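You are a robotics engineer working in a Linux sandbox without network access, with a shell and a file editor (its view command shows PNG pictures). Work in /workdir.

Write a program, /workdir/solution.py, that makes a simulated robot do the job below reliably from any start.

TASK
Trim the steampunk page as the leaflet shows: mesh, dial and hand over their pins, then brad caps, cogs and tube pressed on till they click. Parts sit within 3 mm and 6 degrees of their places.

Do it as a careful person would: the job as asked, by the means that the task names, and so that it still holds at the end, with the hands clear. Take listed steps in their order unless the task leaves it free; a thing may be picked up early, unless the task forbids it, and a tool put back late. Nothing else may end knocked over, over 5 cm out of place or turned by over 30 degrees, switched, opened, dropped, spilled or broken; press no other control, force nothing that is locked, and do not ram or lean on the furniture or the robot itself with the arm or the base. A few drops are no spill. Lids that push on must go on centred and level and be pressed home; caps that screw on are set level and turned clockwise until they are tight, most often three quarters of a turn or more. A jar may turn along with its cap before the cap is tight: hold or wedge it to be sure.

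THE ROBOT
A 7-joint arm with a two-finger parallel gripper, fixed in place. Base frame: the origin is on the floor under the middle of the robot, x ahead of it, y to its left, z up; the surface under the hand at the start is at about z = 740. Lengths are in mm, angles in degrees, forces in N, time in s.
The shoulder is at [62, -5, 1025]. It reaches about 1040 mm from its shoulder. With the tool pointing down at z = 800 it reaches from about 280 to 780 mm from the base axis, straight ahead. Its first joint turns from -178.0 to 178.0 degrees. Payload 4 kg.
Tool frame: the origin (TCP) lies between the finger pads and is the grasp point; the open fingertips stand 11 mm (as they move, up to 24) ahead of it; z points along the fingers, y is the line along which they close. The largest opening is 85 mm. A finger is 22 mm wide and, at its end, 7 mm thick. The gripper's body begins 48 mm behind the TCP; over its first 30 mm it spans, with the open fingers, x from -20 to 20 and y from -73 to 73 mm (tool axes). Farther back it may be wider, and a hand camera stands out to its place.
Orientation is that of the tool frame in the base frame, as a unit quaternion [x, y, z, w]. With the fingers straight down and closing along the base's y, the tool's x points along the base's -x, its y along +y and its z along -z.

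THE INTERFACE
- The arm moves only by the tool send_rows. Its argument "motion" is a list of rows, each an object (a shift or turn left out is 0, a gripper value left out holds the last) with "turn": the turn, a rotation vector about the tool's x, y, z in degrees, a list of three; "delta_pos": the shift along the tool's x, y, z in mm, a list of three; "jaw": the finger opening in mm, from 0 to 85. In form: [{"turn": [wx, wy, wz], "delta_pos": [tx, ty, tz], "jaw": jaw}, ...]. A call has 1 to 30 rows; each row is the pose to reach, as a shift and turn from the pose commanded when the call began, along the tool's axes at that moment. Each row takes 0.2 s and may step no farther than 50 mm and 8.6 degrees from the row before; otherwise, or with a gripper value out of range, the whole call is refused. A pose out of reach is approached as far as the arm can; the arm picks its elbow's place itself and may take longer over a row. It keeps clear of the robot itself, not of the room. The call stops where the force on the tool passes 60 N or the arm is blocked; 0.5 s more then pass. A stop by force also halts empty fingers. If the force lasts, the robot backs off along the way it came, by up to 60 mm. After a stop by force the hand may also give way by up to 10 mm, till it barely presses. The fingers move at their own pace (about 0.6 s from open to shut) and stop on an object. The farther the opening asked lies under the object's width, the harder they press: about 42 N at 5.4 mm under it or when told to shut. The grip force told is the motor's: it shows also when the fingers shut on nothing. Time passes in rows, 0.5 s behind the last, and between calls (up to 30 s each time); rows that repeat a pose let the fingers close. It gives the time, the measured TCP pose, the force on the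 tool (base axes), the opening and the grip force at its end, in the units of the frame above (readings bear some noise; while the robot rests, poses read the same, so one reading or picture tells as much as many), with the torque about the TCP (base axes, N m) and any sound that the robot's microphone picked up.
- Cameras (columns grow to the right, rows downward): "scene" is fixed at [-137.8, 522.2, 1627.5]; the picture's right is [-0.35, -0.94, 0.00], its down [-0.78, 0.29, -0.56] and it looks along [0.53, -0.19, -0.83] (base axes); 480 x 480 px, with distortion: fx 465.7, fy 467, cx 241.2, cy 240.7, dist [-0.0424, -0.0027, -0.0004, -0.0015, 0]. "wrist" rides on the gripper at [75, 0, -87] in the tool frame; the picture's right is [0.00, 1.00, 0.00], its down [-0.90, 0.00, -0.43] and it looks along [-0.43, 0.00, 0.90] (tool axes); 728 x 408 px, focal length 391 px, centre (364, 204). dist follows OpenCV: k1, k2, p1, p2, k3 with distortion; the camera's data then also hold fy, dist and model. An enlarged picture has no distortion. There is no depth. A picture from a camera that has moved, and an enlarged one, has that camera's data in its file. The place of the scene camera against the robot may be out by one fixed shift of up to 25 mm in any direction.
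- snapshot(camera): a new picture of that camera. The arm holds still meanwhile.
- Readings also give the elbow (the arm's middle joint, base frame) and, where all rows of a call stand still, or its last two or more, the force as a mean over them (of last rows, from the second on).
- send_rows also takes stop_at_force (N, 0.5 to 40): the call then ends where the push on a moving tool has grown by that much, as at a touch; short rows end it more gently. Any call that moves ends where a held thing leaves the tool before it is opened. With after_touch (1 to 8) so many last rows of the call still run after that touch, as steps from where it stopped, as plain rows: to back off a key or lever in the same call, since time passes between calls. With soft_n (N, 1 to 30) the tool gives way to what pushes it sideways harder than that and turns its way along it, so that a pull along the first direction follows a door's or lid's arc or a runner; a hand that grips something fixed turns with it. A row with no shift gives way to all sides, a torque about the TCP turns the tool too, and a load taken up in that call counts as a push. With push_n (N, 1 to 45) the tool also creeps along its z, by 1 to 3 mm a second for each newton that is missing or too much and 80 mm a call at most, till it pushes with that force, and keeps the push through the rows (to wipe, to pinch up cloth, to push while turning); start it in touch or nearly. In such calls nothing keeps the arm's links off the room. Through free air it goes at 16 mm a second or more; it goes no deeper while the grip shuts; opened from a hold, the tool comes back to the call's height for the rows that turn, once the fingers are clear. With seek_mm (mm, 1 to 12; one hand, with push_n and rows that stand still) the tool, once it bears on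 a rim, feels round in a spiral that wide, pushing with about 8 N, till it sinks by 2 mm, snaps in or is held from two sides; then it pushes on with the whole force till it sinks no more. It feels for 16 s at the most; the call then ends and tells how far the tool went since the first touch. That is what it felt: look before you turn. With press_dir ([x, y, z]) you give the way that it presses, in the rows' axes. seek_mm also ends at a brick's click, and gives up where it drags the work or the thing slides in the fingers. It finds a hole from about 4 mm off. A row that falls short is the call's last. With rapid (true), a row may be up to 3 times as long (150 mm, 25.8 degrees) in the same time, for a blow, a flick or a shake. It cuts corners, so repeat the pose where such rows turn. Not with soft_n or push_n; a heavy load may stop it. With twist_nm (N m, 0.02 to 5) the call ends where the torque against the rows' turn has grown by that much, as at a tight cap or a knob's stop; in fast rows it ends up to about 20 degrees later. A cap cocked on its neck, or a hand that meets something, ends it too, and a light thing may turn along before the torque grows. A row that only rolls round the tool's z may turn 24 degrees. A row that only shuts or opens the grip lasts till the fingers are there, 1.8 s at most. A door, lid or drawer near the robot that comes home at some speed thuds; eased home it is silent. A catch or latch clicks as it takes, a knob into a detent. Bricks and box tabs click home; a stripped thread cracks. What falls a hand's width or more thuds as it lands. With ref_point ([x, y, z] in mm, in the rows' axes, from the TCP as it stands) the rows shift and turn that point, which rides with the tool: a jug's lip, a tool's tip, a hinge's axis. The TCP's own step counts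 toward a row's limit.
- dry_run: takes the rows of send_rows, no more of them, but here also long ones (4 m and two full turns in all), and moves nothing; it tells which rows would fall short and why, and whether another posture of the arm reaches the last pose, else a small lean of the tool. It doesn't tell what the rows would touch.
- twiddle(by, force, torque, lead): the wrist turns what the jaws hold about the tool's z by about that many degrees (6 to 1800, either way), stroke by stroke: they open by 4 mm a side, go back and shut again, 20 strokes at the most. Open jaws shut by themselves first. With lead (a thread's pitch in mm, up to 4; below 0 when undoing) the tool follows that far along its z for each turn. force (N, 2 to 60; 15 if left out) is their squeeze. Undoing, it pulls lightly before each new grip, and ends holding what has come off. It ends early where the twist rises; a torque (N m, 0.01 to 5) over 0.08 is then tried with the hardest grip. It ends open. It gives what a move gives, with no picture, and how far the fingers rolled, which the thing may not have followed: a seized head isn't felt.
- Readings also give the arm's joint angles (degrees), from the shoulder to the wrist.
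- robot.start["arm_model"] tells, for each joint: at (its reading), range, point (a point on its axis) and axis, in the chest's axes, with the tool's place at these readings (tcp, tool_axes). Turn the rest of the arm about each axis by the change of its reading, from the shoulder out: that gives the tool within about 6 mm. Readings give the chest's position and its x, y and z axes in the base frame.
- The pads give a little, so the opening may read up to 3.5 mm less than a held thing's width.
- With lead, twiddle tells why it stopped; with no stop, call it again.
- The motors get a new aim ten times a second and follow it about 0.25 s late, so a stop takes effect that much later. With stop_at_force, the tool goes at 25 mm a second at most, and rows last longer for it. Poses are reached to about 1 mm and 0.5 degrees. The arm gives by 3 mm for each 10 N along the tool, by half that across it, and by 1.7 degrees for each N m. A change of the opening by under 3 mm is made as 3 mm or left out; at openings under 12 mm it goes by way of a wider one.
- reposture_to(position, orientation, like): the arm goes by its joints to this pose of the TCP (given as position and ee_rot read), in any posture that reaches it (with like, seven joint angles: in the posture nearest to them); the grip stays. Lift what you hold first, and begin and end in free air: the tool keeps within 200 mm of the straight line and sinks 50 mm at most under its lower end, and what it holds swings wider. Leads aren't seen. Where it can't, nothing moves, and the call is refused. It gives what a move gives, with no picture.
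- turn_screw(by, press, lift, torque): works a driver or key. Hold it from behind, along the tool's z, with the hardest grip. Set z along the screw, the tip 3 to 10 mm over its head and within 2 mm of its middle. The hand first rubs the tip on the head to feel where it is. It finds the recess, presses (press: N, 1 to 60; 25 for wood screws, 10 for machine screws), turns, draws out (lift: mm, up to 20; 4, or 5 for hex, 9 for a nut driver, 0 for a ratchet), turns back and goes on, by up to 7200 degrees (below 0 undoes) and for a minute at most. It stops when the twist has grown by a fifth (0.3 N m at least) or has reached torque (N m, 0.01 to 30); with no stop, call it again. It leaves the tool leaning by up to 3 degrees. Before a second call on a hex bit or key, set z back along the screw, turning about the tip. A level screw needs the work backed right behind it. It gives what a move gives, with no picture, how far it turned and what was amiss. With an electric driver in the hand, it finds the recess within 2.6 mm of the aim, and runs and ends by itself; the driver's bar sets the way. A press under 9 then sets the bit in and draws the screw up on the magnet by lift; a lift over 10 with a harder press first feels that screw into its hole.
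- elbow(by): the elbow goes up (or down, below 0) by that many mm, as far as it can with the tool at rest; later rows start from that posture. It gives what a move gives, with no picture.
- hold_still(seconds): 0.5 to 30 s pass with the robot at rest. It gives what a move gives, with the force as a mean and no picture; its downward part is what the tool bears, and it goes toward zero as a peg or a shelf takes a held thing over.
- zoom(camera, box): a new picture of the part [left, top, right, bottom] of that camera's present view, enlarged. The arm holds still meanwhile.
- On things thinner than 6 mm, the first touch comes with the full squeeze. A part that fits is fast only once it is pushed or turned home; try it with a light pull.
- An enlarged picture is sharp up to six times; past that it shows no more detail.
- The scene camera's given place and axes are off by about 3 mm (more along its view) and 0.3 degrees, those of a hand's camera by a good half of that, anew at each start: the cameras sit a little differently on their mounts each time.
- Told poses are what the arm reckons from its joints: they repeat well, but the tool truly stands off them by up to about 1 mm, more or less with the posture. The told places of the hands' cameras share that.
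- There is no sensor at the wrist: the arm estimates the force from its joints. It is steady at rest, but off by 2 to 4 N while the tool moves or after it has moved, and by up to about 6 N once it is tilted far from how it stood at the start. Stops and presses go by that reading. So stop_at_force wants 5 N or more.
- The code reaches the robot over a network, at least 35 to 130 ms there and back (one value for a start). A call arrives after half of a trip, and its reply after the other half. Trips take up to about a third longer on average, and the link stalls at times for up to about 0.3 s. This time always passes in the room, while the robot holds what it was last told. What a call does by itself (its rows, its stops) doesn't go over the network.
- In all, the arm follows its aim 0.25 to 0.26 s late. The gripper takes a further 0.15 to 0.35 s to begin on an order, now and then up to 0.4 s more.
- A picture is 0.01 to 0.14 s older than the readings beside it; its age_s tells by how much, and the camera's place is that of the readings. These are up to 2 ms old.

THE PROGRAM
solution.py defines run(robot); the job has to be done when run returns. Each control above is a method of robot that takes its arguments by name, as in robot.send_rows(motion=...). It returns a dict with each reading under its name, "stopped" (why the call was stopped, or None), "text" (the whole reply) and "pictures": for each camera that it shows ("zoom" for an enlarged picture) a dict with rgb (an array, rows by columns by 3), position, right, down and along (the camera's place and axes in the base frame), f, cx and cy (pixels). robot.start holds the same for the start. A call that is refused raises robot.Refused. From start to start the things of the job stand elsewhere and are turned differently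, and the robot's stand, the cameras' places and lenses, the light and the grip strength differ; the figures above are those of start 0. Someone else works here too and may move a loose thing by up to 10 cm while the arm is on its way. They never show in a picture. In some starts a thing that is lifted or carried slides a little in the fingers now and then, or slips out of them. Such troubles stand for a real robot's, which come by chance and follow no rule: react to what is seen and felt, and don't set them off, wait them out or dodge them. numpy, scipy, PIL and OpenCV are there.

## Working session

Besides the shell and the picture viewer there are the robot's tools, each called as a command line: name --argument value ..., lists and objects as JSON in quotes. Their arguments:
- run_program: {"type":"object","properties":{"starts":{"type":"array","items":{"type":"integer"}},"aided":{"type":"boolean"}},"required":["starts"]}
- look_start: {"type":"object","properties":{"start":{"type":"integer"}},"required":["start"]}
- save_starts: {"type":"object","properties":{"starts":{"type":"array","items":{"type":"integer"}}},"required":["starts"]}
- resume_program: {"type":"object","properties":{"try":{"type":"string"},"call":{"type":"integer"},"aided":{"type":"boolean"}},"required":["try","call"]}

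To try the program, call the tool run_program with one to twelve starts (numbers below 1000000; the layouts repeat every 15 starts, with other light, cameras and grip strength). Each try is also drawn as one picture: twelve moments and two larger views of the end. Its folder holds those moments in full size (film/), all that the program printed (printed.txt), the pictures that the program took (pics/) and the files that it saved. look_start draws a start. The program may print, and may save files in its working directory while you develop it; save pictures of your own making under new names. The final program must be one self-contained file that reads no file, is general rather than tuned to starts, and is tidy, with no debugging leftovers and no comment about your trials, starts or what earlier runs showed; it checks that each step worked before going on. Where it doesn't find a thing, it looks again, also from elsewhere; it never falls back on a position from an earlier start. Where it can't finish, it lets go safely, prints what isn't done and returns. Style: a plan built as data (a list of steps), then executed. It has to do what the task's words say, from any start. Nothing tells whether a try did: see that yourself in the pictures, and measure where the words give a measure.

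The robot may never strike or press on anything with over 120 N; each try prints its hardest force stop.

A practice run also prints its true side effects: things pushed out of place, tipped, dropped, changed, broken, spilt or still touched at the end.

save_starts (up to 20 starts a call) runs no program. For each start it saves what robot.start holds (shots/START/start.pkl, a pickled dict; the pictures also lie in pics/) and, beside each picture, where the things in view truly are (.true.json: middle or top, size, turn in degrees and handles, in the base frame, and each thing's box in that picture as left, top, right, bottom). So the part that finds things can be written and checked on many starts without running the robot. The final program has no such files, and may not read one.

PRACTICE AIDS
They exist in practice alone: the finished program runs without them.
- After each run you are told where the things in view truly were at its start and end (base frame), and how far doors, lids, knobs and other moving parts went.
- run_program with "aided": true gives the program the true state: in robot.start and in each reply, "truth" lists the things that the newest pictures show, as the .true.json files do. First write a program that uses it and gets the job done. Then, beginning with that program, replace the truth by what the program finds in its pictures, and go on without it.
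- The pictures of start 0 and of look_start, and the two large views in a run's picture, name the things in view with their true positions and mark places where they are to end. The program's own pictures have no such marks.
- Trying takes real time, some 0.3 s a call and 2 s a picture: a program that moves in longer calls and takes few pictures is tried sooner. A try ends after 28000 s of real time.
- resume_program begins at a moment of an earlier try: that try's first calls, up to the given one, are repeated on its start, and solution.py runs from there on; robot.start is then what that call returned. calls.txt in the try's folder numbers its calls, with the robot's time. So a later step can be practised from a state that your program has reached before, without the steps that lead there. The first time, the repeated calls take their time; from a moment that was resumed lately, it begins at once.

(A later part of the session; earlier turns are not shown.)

```bash
cd /workdir; cat src/c_models.py src/d_kin.py src/e_arm.py
```

```text
# ---------------------------------------------------------------- the kit

def page_shape():
    s = Shape(1.5).line(box(187, 251), 0, -1)
    s.radius = 125
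    for centre, angle, nx, ny in (((-53.5, 97.45), -4, 6, 4), ((-8.5, -19.5), 7, 5, 4), ((-18.5, -100.5), -3, 7, 4)):
        s.line(spin(box(9 * nx + 1.6, 9 * ny + 1.6), angle, centre), 0, 1)
        for i in range(nx):
            for j in range(ny):
                s.line(spin(box(7.4, 7.4, (9 * i - 4.5 * (nx - 1), 9 * j - 4.5 * (ny - 1))), angle, centre), 0, -1)
    for centre, teeth, tip, root in (((50, -70), 18, 26, 22.6), ((16.4, -36.4), 13, 19, 15.6), ((44.7, -16.6), 9, 13, 10.5)):
        s.line(gear(teeth, tip, root) + centre, 0, 1)
    for centre, teeth, tip, root in (((6.5, 107.5), 10, 14, 11.3), ((74.5, 20.5), 10, 13, 10.5), ((-71.5, -46.5), 12, 16, 12.8)):
        for side in (-1, 1):
            s.line(gear(teeth, tip + 0.3 * side, root + 0.3 * side, -0.26, 0.3 * side) + centre, 0, side)
    return s


def knob(s, foot, top):
    profile = [(6.8, foot), (6.8, top - 2.6), (4, top - .75), (0, top)]
    return s.lathe(profile, [(6.8, foot + .25), (6.9, top - 4.65), (6.65, top - 2.45)])


def cog_shape(teeth, tip, root, spokes=0, inner=0, outer=0, width=0):
    return knob(Shape(0.8).plate([gear(teeth, tip, root)] + windows(spokes, inner, outer, width), 0, 3), 3, 14).fill()


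def cap_shape():
    return knob(Shape(0.6).line(circle(2.2), 0).line(circle(4), 11.25), 0, 12).fill().paint('grey', 8, 11, 4)


def hand_shape():
    arrow = np.array([(5, -2.2), (16, -1.25), (16, -3.65), (24.1, 0), (16, 3.65), (16, 1.25), (5, 2.2)])
    s = Shape(0.6).plate([arrow], 0, 2)
    return s.lathe([(6.2, 0), (6.2, 7.5), (5.7, 8)], [(6.2, 0), (6.2, 7.5), (2.55, 8)], 2.5).fill().paint('red', 0, 4)


def dial_shape():
    s = Shape(1.0).lathe([(27.5, 0), (27.5, 7), (26.5, 7.7)], [(27.5, 0), (27.5, 7)], 2.5)
    s.line(circle(24.6), 7.7, -1).line(circle(2.5), 7.7, 1).line(circle(23.05), 7.7, 1).line(circle(22.65), 7.7, -1)
    for k in range(12):
        s.line(spin(box(8.45, 1.3, (18.6, 0)), 30 * k), 7.7, 1)
    return s.plate([circle(5.9, (0, 36)), circle(2.6, (0, 36))], 0, 4.5).plate([box(4, 4, (0, 28.8))], 0, 4.5).fill()


def mesh_shape():
    holes = [box(6.6, 6.6, (9 * i, 9 * j), 1.6) for i in range(-2, 3) for j in range(-4, 5)]
    return Shape(2.0).plate([box(47.4, 83.5)] + holes, 0, 2.4).fill()


def tube_shape():
    half = [(6.5, 21.6), (6.8, 21.6), (6.8, 28.5), (6.3, 29)]
    s = Shape(0.8).lathe([(r, -z) for r, z in half[::-1]] + half, [(6.55, -28.75), (6.8, -21.6), (6.8, 21.6), (6.55, 28.75)])
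    return s.fill().paint('teal', -21, 21)


def spins(step, stop=360):
    return [pose(turn('z', a)) for a in np.arange(0, stop - 1e-6, step)]


@dataclass
class Pinch:
    """A way to take a part: the fingers close along x of each frame, on the points of contact."""
    width: float
    frames: list
    contact: np.ndarray
    length: float


def barrel(width, z0, z1):
    return Pinch(width, spins(10), np.c_[np.zeros((16, 2)), np.linspace(z0, z1, 16)], z1 - z0)


def faces(width, radius, z, length):
    disc = np.vstack([polar(r * radius, np.arange(0, 360, 30)) for r in (0.6, 0.9)])
    return Pinch(width, [pose(turn('y', 90)), pose(turn('y', -90))], np.c_[disc, np.full(len(disc), z)], length)


@dataclass(eq=False)
class Kind:
    name: str
    shape: Shape
    count: int
    period: float  # the turn about z after which it looks the same; 0 if it is round
    lean: float  # how far it can tilt where it rests on an edge
    sign: tuple  # what gives it away in a survey: which map, over what radius, how full
    pinches: list
    twins: list = ()  # poses in which it looks nearly the same
    tumbled: list = ()  # other ways in which it can lie
    topples: list = ((20, 0.5),)  # tilts at which it may be let go, and their costs
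    lies: bool = False  # its z axis is level when it rests
    squeeze: float = 6.0  # how far under its width the fingers are told to close

    def __post_init__(self):
        self.same = spins(self.period or 10)
        if self.lies:
            self.same += [pose(turn('x', 180)) @ S for S in self.same]
        self.rest = turn('y', 90) if self.lies else np.eye(3)
        self.points = self.shape.marks[:, :3]
        self.field = max(60, 2.3 * self.shape.radius + 20)

    def attitudes(self, rest, lean, slack=1.9):
        """The ways it may lie like that, tilted by up to lean, so close together that its rim moves by slack."""
        step = min(15, math.degrees(slack / self.shape.radius))
        full = self.period if abs(rest[2, 2]) > 0.5 else 180 if self.lies else 360
        yaws = np.linspace(0, full, max(1, math.ceil(full / step)), endpoint=False)
        grid = np.arange(-(lean // (1.8 * step)), lean // (1.8 * step) + 1) * 1.8 * step
        tilts = [(a, b, 0) for a in grid for b in grid if math.hypot(a, b) <= lean + 1]
        return [R @ turn('z', yaw) @ rest for R in Rot.from_rotvec(tilts, degrees=True).as_matrix() for yaw in yaws]

    def nearest(self, T, like):
        """Of the poses in which it looks as at T, the one that is turned least from like."""
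        T = max((T @ S for S in self.same), key=lambda U: np.trace(U[:3, :3].T @ like[:3, :3]))
        return T if self.period else pose(swing(like[:3, 2], T[:3, 2]) @ like[:3, :3], T[:3, 3])

    def upright(self, R):
        """The nearest attitude in which it rests on a flat top."""
        axis = unit(R[:, 2] * (1, 1, 0)) if self.lies else np.array([0, 0, 1.])
        return swing(R[:, 2], axis) @ R


def make_kinds():
    side, over = turn('x', 90), turn('x', 180)
    edge = Pinch(50, spins(180), np.array([(0, y, z) for y in range(-40, 41, 2) for z in (0.2, 1.2, 2.2)]), 16)
    steps = [shift(x, y) for x in (-9, 0, 9) for y in (-9, 0, 9)]
    return {k.name: k for k in (
        Kind('mesh', mesh_shape(), 1, 180, 24, ('busy', 26, 0.85), [edge], steps, squeeze=4.5),
        Kind('dial', dial_shape(), 1, 360, 24, ('busy', 26, 0.6), [barrel(55, 0.3, 7)], spins(30)),
        Kind('large cog', cog_shape(18, 27, 23.55, 6, 8, 19.65, 3.3), 1, 60, 30, ('busy', 26, 0.75),
             [barrel(13.6, 3, 11.3)], spins(20, 60)),
        Kind('middle cog', cog_shape(13, 20, 16.55, 5, 8, 13.6, 2.6), 1, 360, 42, ('busy', 19, 0.75),
             [barrel(13.6, 3, 11.3)], spins(360 / 13)),
        Kind('tube', tube_shape(), 1, 0, 28, ('teal', 22, 0.2),
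             [barrel(13, -20, 20), faces(58, 6.3, 0, 7)], lies=True),
        Kind('small cog', cog_shape(9, 14, 11.25).paint('dark', 0, 3), 1, 40, 55, ('dark', 11, 0.4),
             [barrel(13.6, 3, 11.3)]),
        Kind('hand', hand_shape(), 1, 360, 45, ('red', 12, 0.12), [barrel(12.4, 0.3, 7.5), faces(8, 6, 4, 12)],
             tumbled=[side, side.T, over], topples=[(20, 0.4), (35, 0.8), (46, 1.4), (90, 3), (115, 3.5)]),
        Kind('cap', cap_shape(), 3, 0, 45, ('grey', 6, 0.3), [barrel(13.6, 0.3, 9.3)],
             tumbled=[side, over], topples=[(20, 0.4), (33, 0.9), (90, 3), (115, 3.5)]))}


@dataclass(eq=False)
class Thing:
    kind: Kind
    T: np.ndarray
    placed: bool = False
    tried: list = field(default_factory=list)  # tool poses from which taking it failed

    @property
    def middle(self):
        return apply(self.T, self.kind.shape.middle)


# ---------------------------------------------------------------- moving

class Kinematics:
    """The arm's geometry: where the tool is for given joints, and good joints for a pose."""

    def __init__(self, start):
        m = start['arm_model']
        axes, origin = np.array(start['chest axes'], float).T, np.array(start['chest position'], float)
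        self.q0 = np.radians(m['at'])
        self.limit = np.radians(m['range'])
        self.point = np.array(m['point']) @ axes.T + origin
        self.axis = np.array(m['axis']) @ axes.T
        self.axis /= norm(self.axis, axis=1)[:, None]
        self.tool = pose(Rot.from_quat(start['ee_rot']).as_matrix(), start['position'])

    def forward(self, q):
        """Tool pose, and the points and axes of the joints."""
        turns = Rot.from_rotvec(self.axis * (q - self.q0)[:, None]).as_matrix()
        R, t = np.eye(3), np.zeros(3)
        points, axes = np.empty((7, 3)), np.empty((7, 3))
        for i in range(7):
            points[i], axes[i] = R @ self.point[i] + t, R @ self.axis[i]
            R = R @ turns[i]
            t = points[i] - R @ self.point[i]
        return pose(R, t) @ self.tool, points, axes

    def solve(self, T, q, margin=4.0, tidy=0.0):
        """Joints near q for the pose T, or None. tidy pulls the elbow upright."""
        lo, hi = self.limit[:, 0] + np.radians(margin), self.limit[:, 1] - np.radians(margin)
        lo[3] += np.radians(8)
        q = np.clip(q, lo, hi)
        for k in range(40):
            now, points, axes = self.forward(q)
            err = np.r_[(T[:3, 3] - now[:3, 3]) / 400, Rot.from_matrix(T[:3, :3] @ now[:3, :3].T).as_rotvec()]
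            if np.abs(err).max() < 1e-3 and (k > 6 or not tidy):
                return q
            J = np.vstack([np.cross(axes, now[:3, 3] - points).T / 400, axes.T])
            pull = np.zeros(7)
            pull[2] = -tidy * q[2] * (k < 6)
            for _ in range(2):
                step = pull + J.T @ np.linalg.solve(J @ J.T + 1e-4 * np.eye(6), err - J @ pull)
                stuck = ((q <= lo) & (step < 0)) | ((q >= hi) & (step > 0))
                if not stuck.any():
                    break
                J[:, stuck], pull[stuck] = 0, 0
            q = np.clip(q + step * min(1, 0.5 / (np.abs(step).max() + 1e-9)), lo, hi)
        return None

    def within(self, tools):
        """Whether the arm is long enough for these tool poses."""
        wrists = tools[:, :3, 3] - tools[:, :3, 2] * norm(self.tool[:3, 3] - self.point[5])
        joints = self.point[[1, 3, 5]]
        return norm(wrists - joints[0], axis=1) < norm(np.diff(joints, axis=0), axis=1).sum()

    def posture(self, T):
        """The elbow-up joints for the pose T, or None."""
        wrist = T[:3, 3] - T[:3, 2] * norm(self.tool[:3, 3] - self.point[5]) - self.point[0]
        q = np.radians([np.degrees(np.arctan2(wrist[1], wrist[0])), 35, 0, 85, 0, 60, 0])
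        now = self.forward(q)[0]
        best = None
        rel = now[:3, :3].T @ T[:3, :3]
        roll = np.arctan2(rel[1, 0] - rel[0, 1], rel[0, 0] + rel[1, 1]) * np.sign(self.axis[6] @ self.tool[:3, 2])
        for r in [roll] + ([-np.sign(roll) * 3.0] if abs(roll) > 2.2 else []):
            q[6] = r
            found = self.solve(T, q.copy(), tidy=1.0)
            if found is not None and (best is None or self.strain(found) < self.strain(best)):
                best = found
        return best

    def strain(self, q):
        """How awkward a posture is: elbow swung out, joints near their ends."""
        room = np.degrees(np.minimum(q - self.limit[:, 0], self.limit[:, 1] - q))
        return abs(np.degrees(q[2])) / 30 + np.sum(np.maximum(0, 1 - room / 25) ** 2) * 2


def fingertip(width):
    """How far the fingertips stand ahead of the TCP at this opening."""
    return math.sqrt(57.5 ** 2 - (width / 2 - 5.5) ** 2) - 33.4


def finger_boxes(width, wider=0.0):
    """Pad, backing and link of both fingers as (low, high) corners in the tool frame."""
    y, z = width / 2, fingertip(width)
    right = [((-11, y, z - 38), (11, y + 7.5 + wider, z)), ((-9, y, z - 45), (9, y + 14 + wider, z - 9)),
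             ((-18, y + 2, z - 62), (18, y + 34, z - 36))]
    return right + [((a[0], -b[1], a[2]), (b[0], -a[1], b[2])) for a, b in right]


BODY = np.vstack([skin(low, high, 20) for low, high in (
    ((-20, -73, -110), (20, 73, -48)), ((55, -16, -125), (105, 16, -80)), ((-62, -18, -130), (-30, 18, -85)),
    ((-48, -48, -300), (48, 48, -95)), ((40, -48, -175), (100, 48, -145)))])


def hand_points(width, opening=None):
    """Points on the hand, for fingers that move between the two openings."""
    boxes = finger_boxes(width, 0 if opening is None else (opening - width) / 2)
    points = np.vstack([skin(low, high, (3.7, 6, 18)[k % 3]) for k, (low, high) in enumerate(boxes)])
    keep = (points[:, 2] > fingertip(width) - 16) | (np.abs(points[:, 0]) > 17)
    return np.vstack([points[keep], BODY])


class Arm:
    """The robot's controls in terms of poses in the base frame."""

    def __init__(self, robot):
        self.robot, self.kin = robot, Kinematics(robot.start)
        self.clicks = 0  # snaps heard, less pops
        self.note(robot.start)
        self.lens = View(robot.start['pictures']['wrist'])
        self.camera = inv(self.T) @ self.lens.told
        self.mount, self.wood = np.eye(4), self.lens.wood

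    def note(self, reply, aim=None, settle=0.0):
        """Takes in a reply. Rows count from the commanded pose, so that is kept as aim."""
        self.reply = reply
        self.T = pose(Rot.from_quat(reply['ee_rot']).as_matrix(), reply['position'])
        self.q = np.radians(reply['joint angles'])
        self.width = reply['gripper_width']
        if aim is None or reply['stopped'] or self.misses(aim, 2.5):
            self.aim = self.T
        else:
            self.aim = aim @ nudge(settle * offset(aim, self.T))
        heard = str(reply.get('heard', ''))
        self.clicks += heard.count('snap') + heard.count('click') - heard.count('pop')
        if reply['stopped'] or heard: print('      !', (reply['stopped'] or '')[:60], heard, reply['contact_force'])  #DEV
        return reply['stopped']

    def follow(self, path, jaw=None, **options):
        """Goes through the poses. Returns why it stopped, or None."""
        for first in range(0, len(path), 30):
            steps = [offset(self.aim, T) for T in path[first:first + 30]]
            rows = [dict(delta_pos=x[:3].tolist(), turn=x[3:].tolist()) for x in steps]
            if jaw is not None:
                rows = [dict(row, jaw=float(jaw)) for row in rows]
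            last = path[first + len(rows) - 1]
            stopped = self.note(self.robot.send_rows(motion=rows, **options), last, 0.25 * (norm(steps[-1]) > 10))
            if stopped or self.misses(last, 15):
                return stopped
        return None

    def line(self, goal, step=40, jaw=None, **options):
        return self.follow(between(self.aim, goal, step) + [goal], jaw, **options)

    def creep(self, goals, force=7):
        """Goes to the goals in turn, slowly over the last stretch, and stops at a touch."""
        path = [T for A, B in zip([self.aim] + goals, goals) for T in between(A, B, 1 if B is goals[-1] else 4)]
        return self.follow(path, stop_at_force=force)

    def jaws(self, width):
        self.follow([self.aim] * 3, min(85, width))

    def push(self, force, side=(0, 0, 0)):
        """Bears straight down with that force; side is a shift across it."""
        self.follow([shift(*side) @ self.aim] * 6, push_n=force, press_dir=(-self.aim[2, :3]).tolist())

    def gripping(self):
        return self.reply['grasp_force'] > 4 and self.width > 3

    def misses(self, goal, mm):
        x = offset(self.T, goal)
        return max(norm(x[:3]), norm(x[3:])) > mm

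    def reposture(self, goal, q):
        self.note(self.robot.reposture_to(position=goal[:3, 3].tolist(), like=np.degrees(q).tolist(),
                                          orientation=Rot.from_matrix(goal[:3, :3]).as_quat().tolist()), goal)

    def snap(self, point=None, field=None):
        """A hand camera picture; with field, enlarged to that many mm of height round the point."""
        if field is None:
            pic = self.robot.snapshot(camera='wrist')['pictures']['wrist']
        else:
            self.lens.T = self.T @ self.camera @ self.mount
            half = self.lens.size / 2 * np.clip(field * self.lens.scale(point) / self.lens.size[1], 1 / 6, 1)
            middle = np.clip(self.lens.project(point), half, self.lens.size - half)
            pic = self.robot.zoom(camera='wrist', box=np.r_[middle - half, middle + half].tolist())['pictures']['zoom']
        view = View(pic, self.mount, self.wood)
        view.tool, view.gap = self.T, self.width
        for low, high in finger_boxes(self.width):
            view.hide(apply(self.T, skin(np.subtract(low, 1), np.add(high, 1), 100)))
        return view
```

```bash
cd /workdir; cat src/f_g_ground.py src/f_h_grip.py
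```

```text
# ---------------------------------------------------------------- the table

TABLE_TOP = 740.0  # in the base frame
TABLE, BOARD = -13.0, -4.0  # these and all further heights are in the page's frame
CRUISE = 42.0
PINS = [(40, 62, 24), (40, 98, 12), (-50, 71, 10.2), (-50, -1, 10.2), (50, -70, 10.2), (16.4, -36.4, 10.2), (44.7, -16.6, 10.2)]
FIXTURES = ([(box(620, 290), BOARD), (box(187, 251), 0)]
            + [(box(9, 184, (x, 0)), 4) for x in (-98.5, 98.5)] + [(box(124, 9, (0, y)), 4) for y in (-130.5, 130.5)]
            + [(circle(2, (x, y)), z) for x, y, z in PINS] + [(box(6, 21, (x, -88)), 11.5) for x in (-65, -27)]
            + [(box(7, 4, (x, y)), 2) for x in (-277, -239) for y in (71, 90)]
            + [(circle(2, at), 2) for at in ((167, 61), (252, 81))]
            + [(box(44, 80, (-165, 65)), 4)])


class Ground:
    """How high everything on the table stands, on a 1 mm grid of the page's frame."""
    LOW = np.array([-750, -500])

    def __init__(self, page, leaflet, things=()):
        self.frame = inv(page)
        self.z = np.full((1200, 1500), TABLE, np.float32)
        for outline, z in FIXTURES:
            self.add(outline, z)
        for thing in things:
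            for outlines, z0, z1 in thing.kind.shape.slabs:
                p = apply(self.frame @ thing.T, np.vstack([np.c_[outlines[0], np.full(len(outlines[0]), z)] for z in (z0, z1)]))
                self.add(p[:, :2], p[:, 2].max())
        left, right = np.array(leaflet, float)
        back = unit(right - left)[::-1] * (-1, 1)
        for depth in range(0, 130, 2):
            self.add(np.array([left + depth * back, right + depth * back, right + 200 * back, left + 200 * back]), TABLE + 2.1 * (depth + 2))
        self.grown = {0: self.z}

    def add(self, outline, z):
        hull = cv2.convexHull(np.round(outline - self.LOW).astype(np.int32))
        x, y, w, h = cv2.boundingRect(hull)
        patch = self.z[max(y, 0):y + h, max(x, 0):x + w]
        if patch.size:
            np.maximum(patch, cv2.fillConvexPoly(patch.copy(), hull - (max(x, 0), max(y, 0)), float(z)), out=patch)

    def clearance(self, T, points, margin=1):
        """How far the points stay above everything at the pose or poses T, with all things taken
        to be wider by margin (mm)."""
        if margin not in self.grown:
            disc = cv2.getStructuringElement(cv2.MORPH_ELLIPSE, (2 * abs(margin) + 1,) * 2)
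            self.grown[margin] = (cv2.dilate if margin > 0 else cv2.erode)(self.z, disc)
        F = np.float32(self.frame @ T)
        x, y, z = np.moveaxis(F[..., :3, :3] @ np.float32(points.T) + F[..., :3, 3:], -2, 0)
        i, j = (np.clip(v - low + 0.5, 0, n - 1).astype(int) for v, low, n in zip((x, y), self.LOW, self.z.shape[::-1]))
        return (z - self.grown[margin][j, i]).min(-1)

    def misfit(self, kind, T):
        """How far a part at the pose T would float or be sunk in."""
        return max(0, self.clearance(T, kind.points, 2), -self.clearance(T, kind.points, -2))


def spot_page(view):
    """Poses of what may be the page, a pale oblong in a rim of wood, in a view; best first."""
    cell, grid = 5, np.arange(-900, 901, 5)
    uv = view.project(np.stack(np.meshgrid(grid, grid, TABLE_TOP - TABLE), -1)[:, :, 0])
    rgb, seen = view.sample(uv) + 5, view.shows(uv)
    blue = np.log(rgb[..., 2] / rgb[..., 0])
    pale = np.float32(np.clip((blue - np.percentile(blue[seen], 25)) / 0.25 - 0.4, 0, 1) * seen)
    scores = []
    for yaw in range(0, 180, 4):
        masks = [cv2.fillPoly(np.zeros((91, 91), np.float32), [np.round(spin(o, yaw) / cell + 45).astype(np.int32) for o in outlines], 1)
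                 for outlines in ([box(177, 241)], [box(270, 310), box(200, 264)])]
        scores.append(sum(cv2.filter2D(layer, -1, m / m.sum()) for layer, m in zip((pale, seen - pale), masks)))
    best, found = np.max(scores, 0), []
    while best.max() > 1.1 and len(found) < 3:
        j, i = np.unravel_index(best.argmax(), best.shape)
        found.append(pose(turn('z', 4 * np.argmax([s[j, i] for s in scores])), (grid[i], grid[j], TABLE_TOP - TABLE)))
        cv2.circle(best, (int(i), int(j)), 30, 0, -1)
    return found


def locate_page(shape, view):
    """How well a hand camera view shows the page, and its pose."""
    found = [(0, None)]
    for guess in spot_page(view)[:1]:
        attitudes = [guess[:3, :3] @ turn('z', half + a) for half in (0, 180) for a in np.arange(-9, 10, 1.5)]
        for score, T in search(shape, [view], guess[:3, 3], attitudes, 24, 2.0)[:3]:
            T = fit(shape, [view], T, 6, spread=(20, 20, 10, 0.1, 0.1, 5))
            found.append((agreement(shape, [view], T), T))
    return max(found, key=lambda f: f[0])


def locate_held(kind, view, T):
    """The agreement and pose of a part that was at T in the fingers and may have slid in them."""
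    shape, tool = kind.shape, view.tool
    step = min(8, math.degrees(1.9 / shape.radius))
    turns = [np.arange(-(most // step), most // step + 1) * step for most in (32, 20 * (kind.period > 0))]
    attitudes = [Rot.from_rotvec(pitch * tool[:3, 1], degrees=True).as_matrix() @ T[:3, :3] @ turn('z', yaw)
                 for pitch, yaw in itertools.product(*turns)]
    found = [(0.07, fit(shape, [view], T, 1.6, spread=(1, 1, 0.5, 1, 1, 2)))]
    for score, U in search(shape, [view], apply(T, shape.middle), attitudes, 14, 0.7)[:4]:
        found.append((0, fit(shape, [view], U, 1.6, spread=(2, 2, 2, 3, 3, 3))))
    bonus, T = max(found, key=lambda f: f[0] + agreement(shape, [view], f[1]))
    return agreement(shape, [view], T), T


def locate(kind, views, centre, ground):
    """The merit and pose of a part of this kind that lies near the centre, from close views."""
    shape, found = kind.shape, []
    for doubt, rest, lean in [(0, kind.rest, 0), (0.03, kind.rest, kind.lean)] + [(0.08, R, 25) for R in kind.tumbled]:
        for score, T in search(shape, views, centre, kind.attitudes(rest, lean), 10, 0.7)[:3]:
            T = fit(shape, views, T, 1.6)
            if kind.twins:
                T = fit(shape, views, max((T @ S for S in kind.twins), key=lambda T: agreement(shape, views, T)), 1.0)
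            options = [T]
            level = pose(kind.upright(T[:3, :3]), T[:3, 3])
            if not kind.lies and norm(offset(level, T)[3:]) < math.degrees(0.9 / shape.radius):
                level = shift(z=-ground.clearance(level, kind.points, -2)) @ level
                options.append(fit(shape, views, level, 1.6, spread=(3, 3, 0.02, 0.02, 0.02, 10)))
            for T, bonus in zip(options, (0, 0.06)):
                found.append((merit(shape, views, T) + bonus - doubt - 0.06 * min(4, max(0, ground.misfit(kind, T) - 1)), T))
    score, T = max(found, key=lambda f: f[0])
    return score, T if kind.period else T @ pose(turn('z', bearing(T[2, :2]) + 90))


class Survey:
    """Several views joined to one picture of the table from above, 1 mm to the pixel."""
    LOW, HIGH = np.array([-600, -207]), np.array([600, 330])

    def __init__(self, views, page):
        self.views, self.page = views, page
        x, y = np.meshgrid(*(np.arange(a, b) for a, b in zip(self.LOW, self.HIGH)))
        self.x, self.y = x, y
        grid = apply(page, np.stack([x, y, np.full(x.shape, BOARD)], -1))
        self.maps = {name: np.zeros(x.shape, np.float32) for name in ('busy', 'red', 'teal', 'grey', 'dark')}
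        self.inside, self.source = np.zeros(x.shape, np.float32), np.zeros(x.shape, int)
        self.tone = np.zeros(x.shape + (3,), np.float32)
        for k, view in enumerate(views):
            uv = view.project(grid)
            rgb, inside = view.sample(uv), cv2.distanceTransform(view.shows(uv).astype(np.uint8), cv2.DIST_L2, 3)
            tone = np.log(rgb / view.wood + 0.08)
            gx, gy = np.gradient(tone, axis=(0, 1))
            xx, yy, xy = (cv2.GaussianBlur(f.sum(-1), (0, 0), 3) for f in (gx * gx, gy * gy, gx * gy))
            better = inside > np.maximum(self.inside, 3)
            for name, layer in self.maps.items():
                layer[better] = ((xx + yy) / 2 - np.hypot((xx - yy) / 2, xy) > 7e-4 if name == 'busy' else view.tint(rgb, name))[better]
            self.inside[better], self.source[better], self.tone[better] = inside[better], k, tone[better]

    def compare(self, before):
        """Leaves in the maps only what has come onto the page since that survey."""
        page = (np.abs(self.x) < 108) & (np.abs(self.y) < 140) & (self.inside > 0) & (before.inside > 0)
        tone = self.tone - np.median((self.tone - before.tone)[page], 0)
        changed = np.maximum(tone - cv2.dilate(before.tone, None), cv2.erode(before.tone, None) - tone).max(-1) > 0.1
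        changed = cv2.morphologyEx(np.float32(changed & page), cv2.MORPH_CLOSE, np.ones((7, 7)))
        self.maps = {name: changed.copy() for name in self.maps}

    def blank(self, outline):
        hull = cv2.convexHull(np.round(outline - self.LOW).astype(np.int32))
        for layer in self.maps.values():
            cv2.fillConvexPoly(layer, hull, 0)

    def explain(self, thing):
        """Takes a thing that is known out of the maps."""
        i = np.clip(np.round(apply(inv(self.page), thing.middle)[:2] - self.LOW).astype(int), 0, self.HIGH - self.LOW - 1)
        view = self.views[self.source[i[1], i[0]]]
        seen = view.cast(view.project(apply(thing.T, thing.kind.points)), self.page[2, 3] + BOARD)
        self.blank(apply(inv(self.page), seen)[:, :2])

    def leaflet(self):
        """The two ends of the leaflet's foot; the leaflet is taken out of the maps."""
        pale = (self.maps['grey'] > 0.3) & (self.maps['teal'] < 0.3) & (self.y > 140)
        labels, n = ndimage.label(pale)
        spans = [(s[1].stop - s[1].start, k + 1) for k, s in enumerate(ndimage.find_objects(labels))]
        mask = np.isin(labels, [k for span, k in spans if span > 70])
        columns = np.flatnonzero(mask.any(0))
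        if not len(columns):
            return [(-330, 240), (330, 240)]
        foot = np.c_[columns, mask[:, columns].argmax(0)] + self.LOW
        lines = [(np.abs(d - at) < 2, angle, at) for angle in np.arange(-35, 35, 0.5)
                 for d in [foot @ polar(1, angle + 90)] for at in np.percentile(d, (3, 15, 30))]
        on, angle, at = max(lines, key=lambda line: line[0].sum())
        along = foot[on] @ polar(1, angle)
        unseen = max(0, 420 - np.ptp(along))
        ends = along.min() - 8 - unseen * (angle < 4), along.max() + 8 + unseen * (angle > -4)
        left, right, left_back, right_back = (polar(s, angle) + polar(at + d, angle + 90) for d in (-1, 300) for s in ends)
        self.blank(np.array([left, right, left_back, right_back]))
        return [left, right]

    def seek(self, kind, ground, sure=0.9):
        """Scores and poses of what may be parts of this kind; best first."""
        name, radius, full = kind.sign
        disc = cv2.getStructuringElement(cv2.MORPH_ELLIPSE, (2 * radius + 1,) * 2).astype(np.float32)
        share = cv2.filter2D(self.maps[name], -1, disc / disc.sum())
        if name == 'grey':
            share *= cv2.blur(self.maps['busy'], (13, 13)) > 0.5
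        share = cv2.GaussianBlur(share, (0, 0), radius / 5)
        flat = [R for rest in [kind.rest, *kind.tumbled] for R in kind.attitudes(rest, 0, 2.4)]
        found = []
        while share.max() > sure * full and len(found) < 200:
            j, i = np.unravel_index(share.argmax(), share.shape)
            cv2.circle(share, (int(i), int(j)), 11, 0, -1)
            spot = apply(self.page, (*(self.LOW + (i, j)), BOARD))
            view = self.views[self.source[j, i]]
            height = -ground.clearance(shift(*spot), skin((-6, -6, 0), (6, 6, 0), 6), -2) + (kind.rest @ kind.shape.middle)[2] + 7 * kind.lies
            centre = view.cast(view.project(spot), spot[2] + height)
            found.append(search(kind.shape, [view], centre, flat, 10, 1.0)[0] + (view,))
        found.sort(key=lambda f: -f[0])
        tilted = kind.attitudes(kind.rest, kind.lean, 3.0)
        for k, (score, T, view) in enumerate(found[:6]):
            if score < 0.45:
                other, U = search(kind.shape, [view], apply(T, kind.shape.middle), tilted, 8, 1.0)[0]
                if other - 0.03 > score:
                    found[k] = other - 0.03, U, view
        apart = []
        for score, T, view in sorted(found, key=lambda f: -f[0]):
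            if all(norm(apply(T, kind.shape.middle) - apply(U, kind.shape.middle)) > 1.3 * kind.shape.radius for _, U in apart):
                apart.append((score, T))
        return apart


# ---------------------------------------------------------------- choosing a grip

STEEPEST = 62  # how far the hand may lean, in degrees


@dataclass
class Grip:
    hold: np.ndarray  # the tool's pose in the part's frame
    width: float
    opening: float
    seat: np.ndarray


def holds(pinch):
    """Tool poses in the part's frame for this pinch, and how poor each hold is."""
    tip, centre = fingertip(pinch.width), pinch.contact.mean(0)
    across = np.array([[0, 1, 0], [1, 0, 0], [0, 0, -1.]])
    poses, costs = [], []
    for pitch, side, depth in itertools.product(range(0, 360, 10), (0, -3.5, 3.5, -7, 7, -10, 10), np.arange(-2, 9.1, 0.7)):
        R = turn('x', pitch) @ across
        x, y, z = ((pinch.contact - centre) @ pinch.frames[0][:3, :3] @ R + (side, 0, -depth)).T
        covered = pinch.length * np.clip(np.minimum(11 - np.abs(x), -z) / 2.5, 0, 1).mean()
        if covered > 1.2:
            poses.append(pose(R, -R @ (side, 0, tip - depth)))
            costs.append(4 / covered + 0.03 * abs(side))
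    anchors = np.array([pose(F[:3, :3], centre) for F in pinch.frames])
    return (anchors[:, None] @ np.array(poses)).reshape(-1, 4, 4), np.tile(costs, len(anchors))


def lean_cost(tools, weight):
    lean = slant(-tools[..., :3, 2])
    return np.where(lean < STEEPEST, weight * (lean / 30) ** 2, np.inf)


def fouling_cost(kind, width, hold):
    """The cost of the fingers coming near those pieces of the part that they are not to touch."""
    x, y, z = np.moveaxis(np.float32(kind.points - hold[:, None, :3, 3]) @ np.float32(hold[:, :3, :3]), -1, 0)
    gap = np.where(np.abs(y) > width / 2 + 0.8, np.maximum(z - fingertip(width), np.abs(x) - 11.5), 9).min(1)
    return np.where(gap > 0.3, 0.4 * np.maximum(0, 1.3 - gap), np.inf)


def room_cost(ground, tools, width, opening, least):
    """The cost of the hand coming near anything at these poses and on its way in."""
    points = hand_points(width, opening)
    room = ground.clearance(tools, points)
    cost = np.where(room > least, np.where(least > 0, 0.4, 0.15) * np.maximum(0, 1.2 - room), np.inf)
    ok = np.isfinite(cost)
    for back in (5, 12):
        cost[ok] += np.where(ground.clearance(tools[ok] @ shift(z=-back), points) > 0, 0, np.inf)
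    cost[ok] += 0.7 * (ground.clearance(tools[ok], points, 3) < np.minimum(room[ok], 0) - 0.5)
    cost[ok] += 2.0 * (ground.clearance(tools[ok], BODY, 8) < 6)
    return cost


def choose_grip(thing, seats, ground, kin, limit):
    """The easiest grip by which the thing can be taken where it lies and set down at one of the
    seats, which are (pose, cost, drop allowed); None if none costs less than limit."""
    kind, best = thing.kind, None
    places, extra, drops = map(np.array, zip(*seats))
    downs, known = -places[:, 2, :3], {}

    def reach_cost(tool):
        key = tuple(np.round(np.r_[8 * tool[:3, :3].ravel(), tool[:3, 3] / 25]))
        if key not in known:
            q = kin.posture(tool)
            known[key] = np.inf if q is None or kin.solve(shift(z=55) @ tool, q) is None else 0.4 * kin.strain(q)
        return known[key]

    for pinch in kind.pinches:
        hold, cost = holds(pinch)
        tools = thing.T @ hold
        cost = np.where(kin.within(tools), cost + lean_cost(tools, 0.4), np.inf)
        for T in thing.tried:
            cost += 0.8 * (np.einsum('nij,ij->n', tools[:, :3, :3], T[:3, :3]) > 2.75)
        lean = np.degrees(np.arccos(np.clip(hold[:, :3, 2] @ downs.T, -1, 1)))
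        at_seat = np.where(lean < STEEPEST, 0.7 * (lean / 30) ** 2, np.inf) + extra
        bound = cost + at_seat.min(1)
        order = np.argsort(bound)
        for batch in np.array_split(order, math.ceil(len(order) / 400)):
            if bound[batch[0]] >= limit:
                break
            sofar = cost[batch] + fouling_cost(kind, pinch.width, hold[batch])
            batch, sofar = batch[sofar < limit], sofar[sofar < limit]
            openings = np.array([11, 6]) + pinch.width
            rooms = np.array([room_cost(ground, tools[batch], pinch.width, o, 0.3) + 0.6 * k for k, o in enumerate(openings)])
            sofar = sofar + rooms.min(0)
            for k in np.argsort(sofar + at_seat[batch].min(1)):
                i = batch[k]
                if sofar[k] + at_seat[i].min() >= limit:
                    break
                spent = sofar[k] + reach_cost(tools[i])
                near = np.flatnonzero(spent + at_seat[i] < limit)
                totals = spent + at_seat[i, near] + room_cost(ground, places[near] @ hold[i], pinch.width, pinch.width + 6, -drops[near])
                for j in np.argsort(totals)[:12]:
                    if totals[j] < limit:
                        total = totals[j] + reach_cost(places[near[j]] @ hold[i])
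                        if total < limit:
                            limit, best = total - 0.08, Grip(hold[i], pinch.width, openings[rooms[:, k].argmin()], places[near[j]])
    print('   grip cost %.2f' % limit, best and (slant(-(thing.T @ best.hold)[:3, 2]).round(), slant(-(best.seat @ best.hold)[:3, 2]).round(), best.opening, apply(inv(best.hold), kind.pinches[0].contact.mean(0)).round(1) - (0, 0, fingertip(best.width)), ground.clearance(thing.T @ best.hold, hand_points(best.width)).round(1), ground.clearance(best.seat @ best.hold, hand_points(best.width)).round(1)))  #DEV
    return best
```

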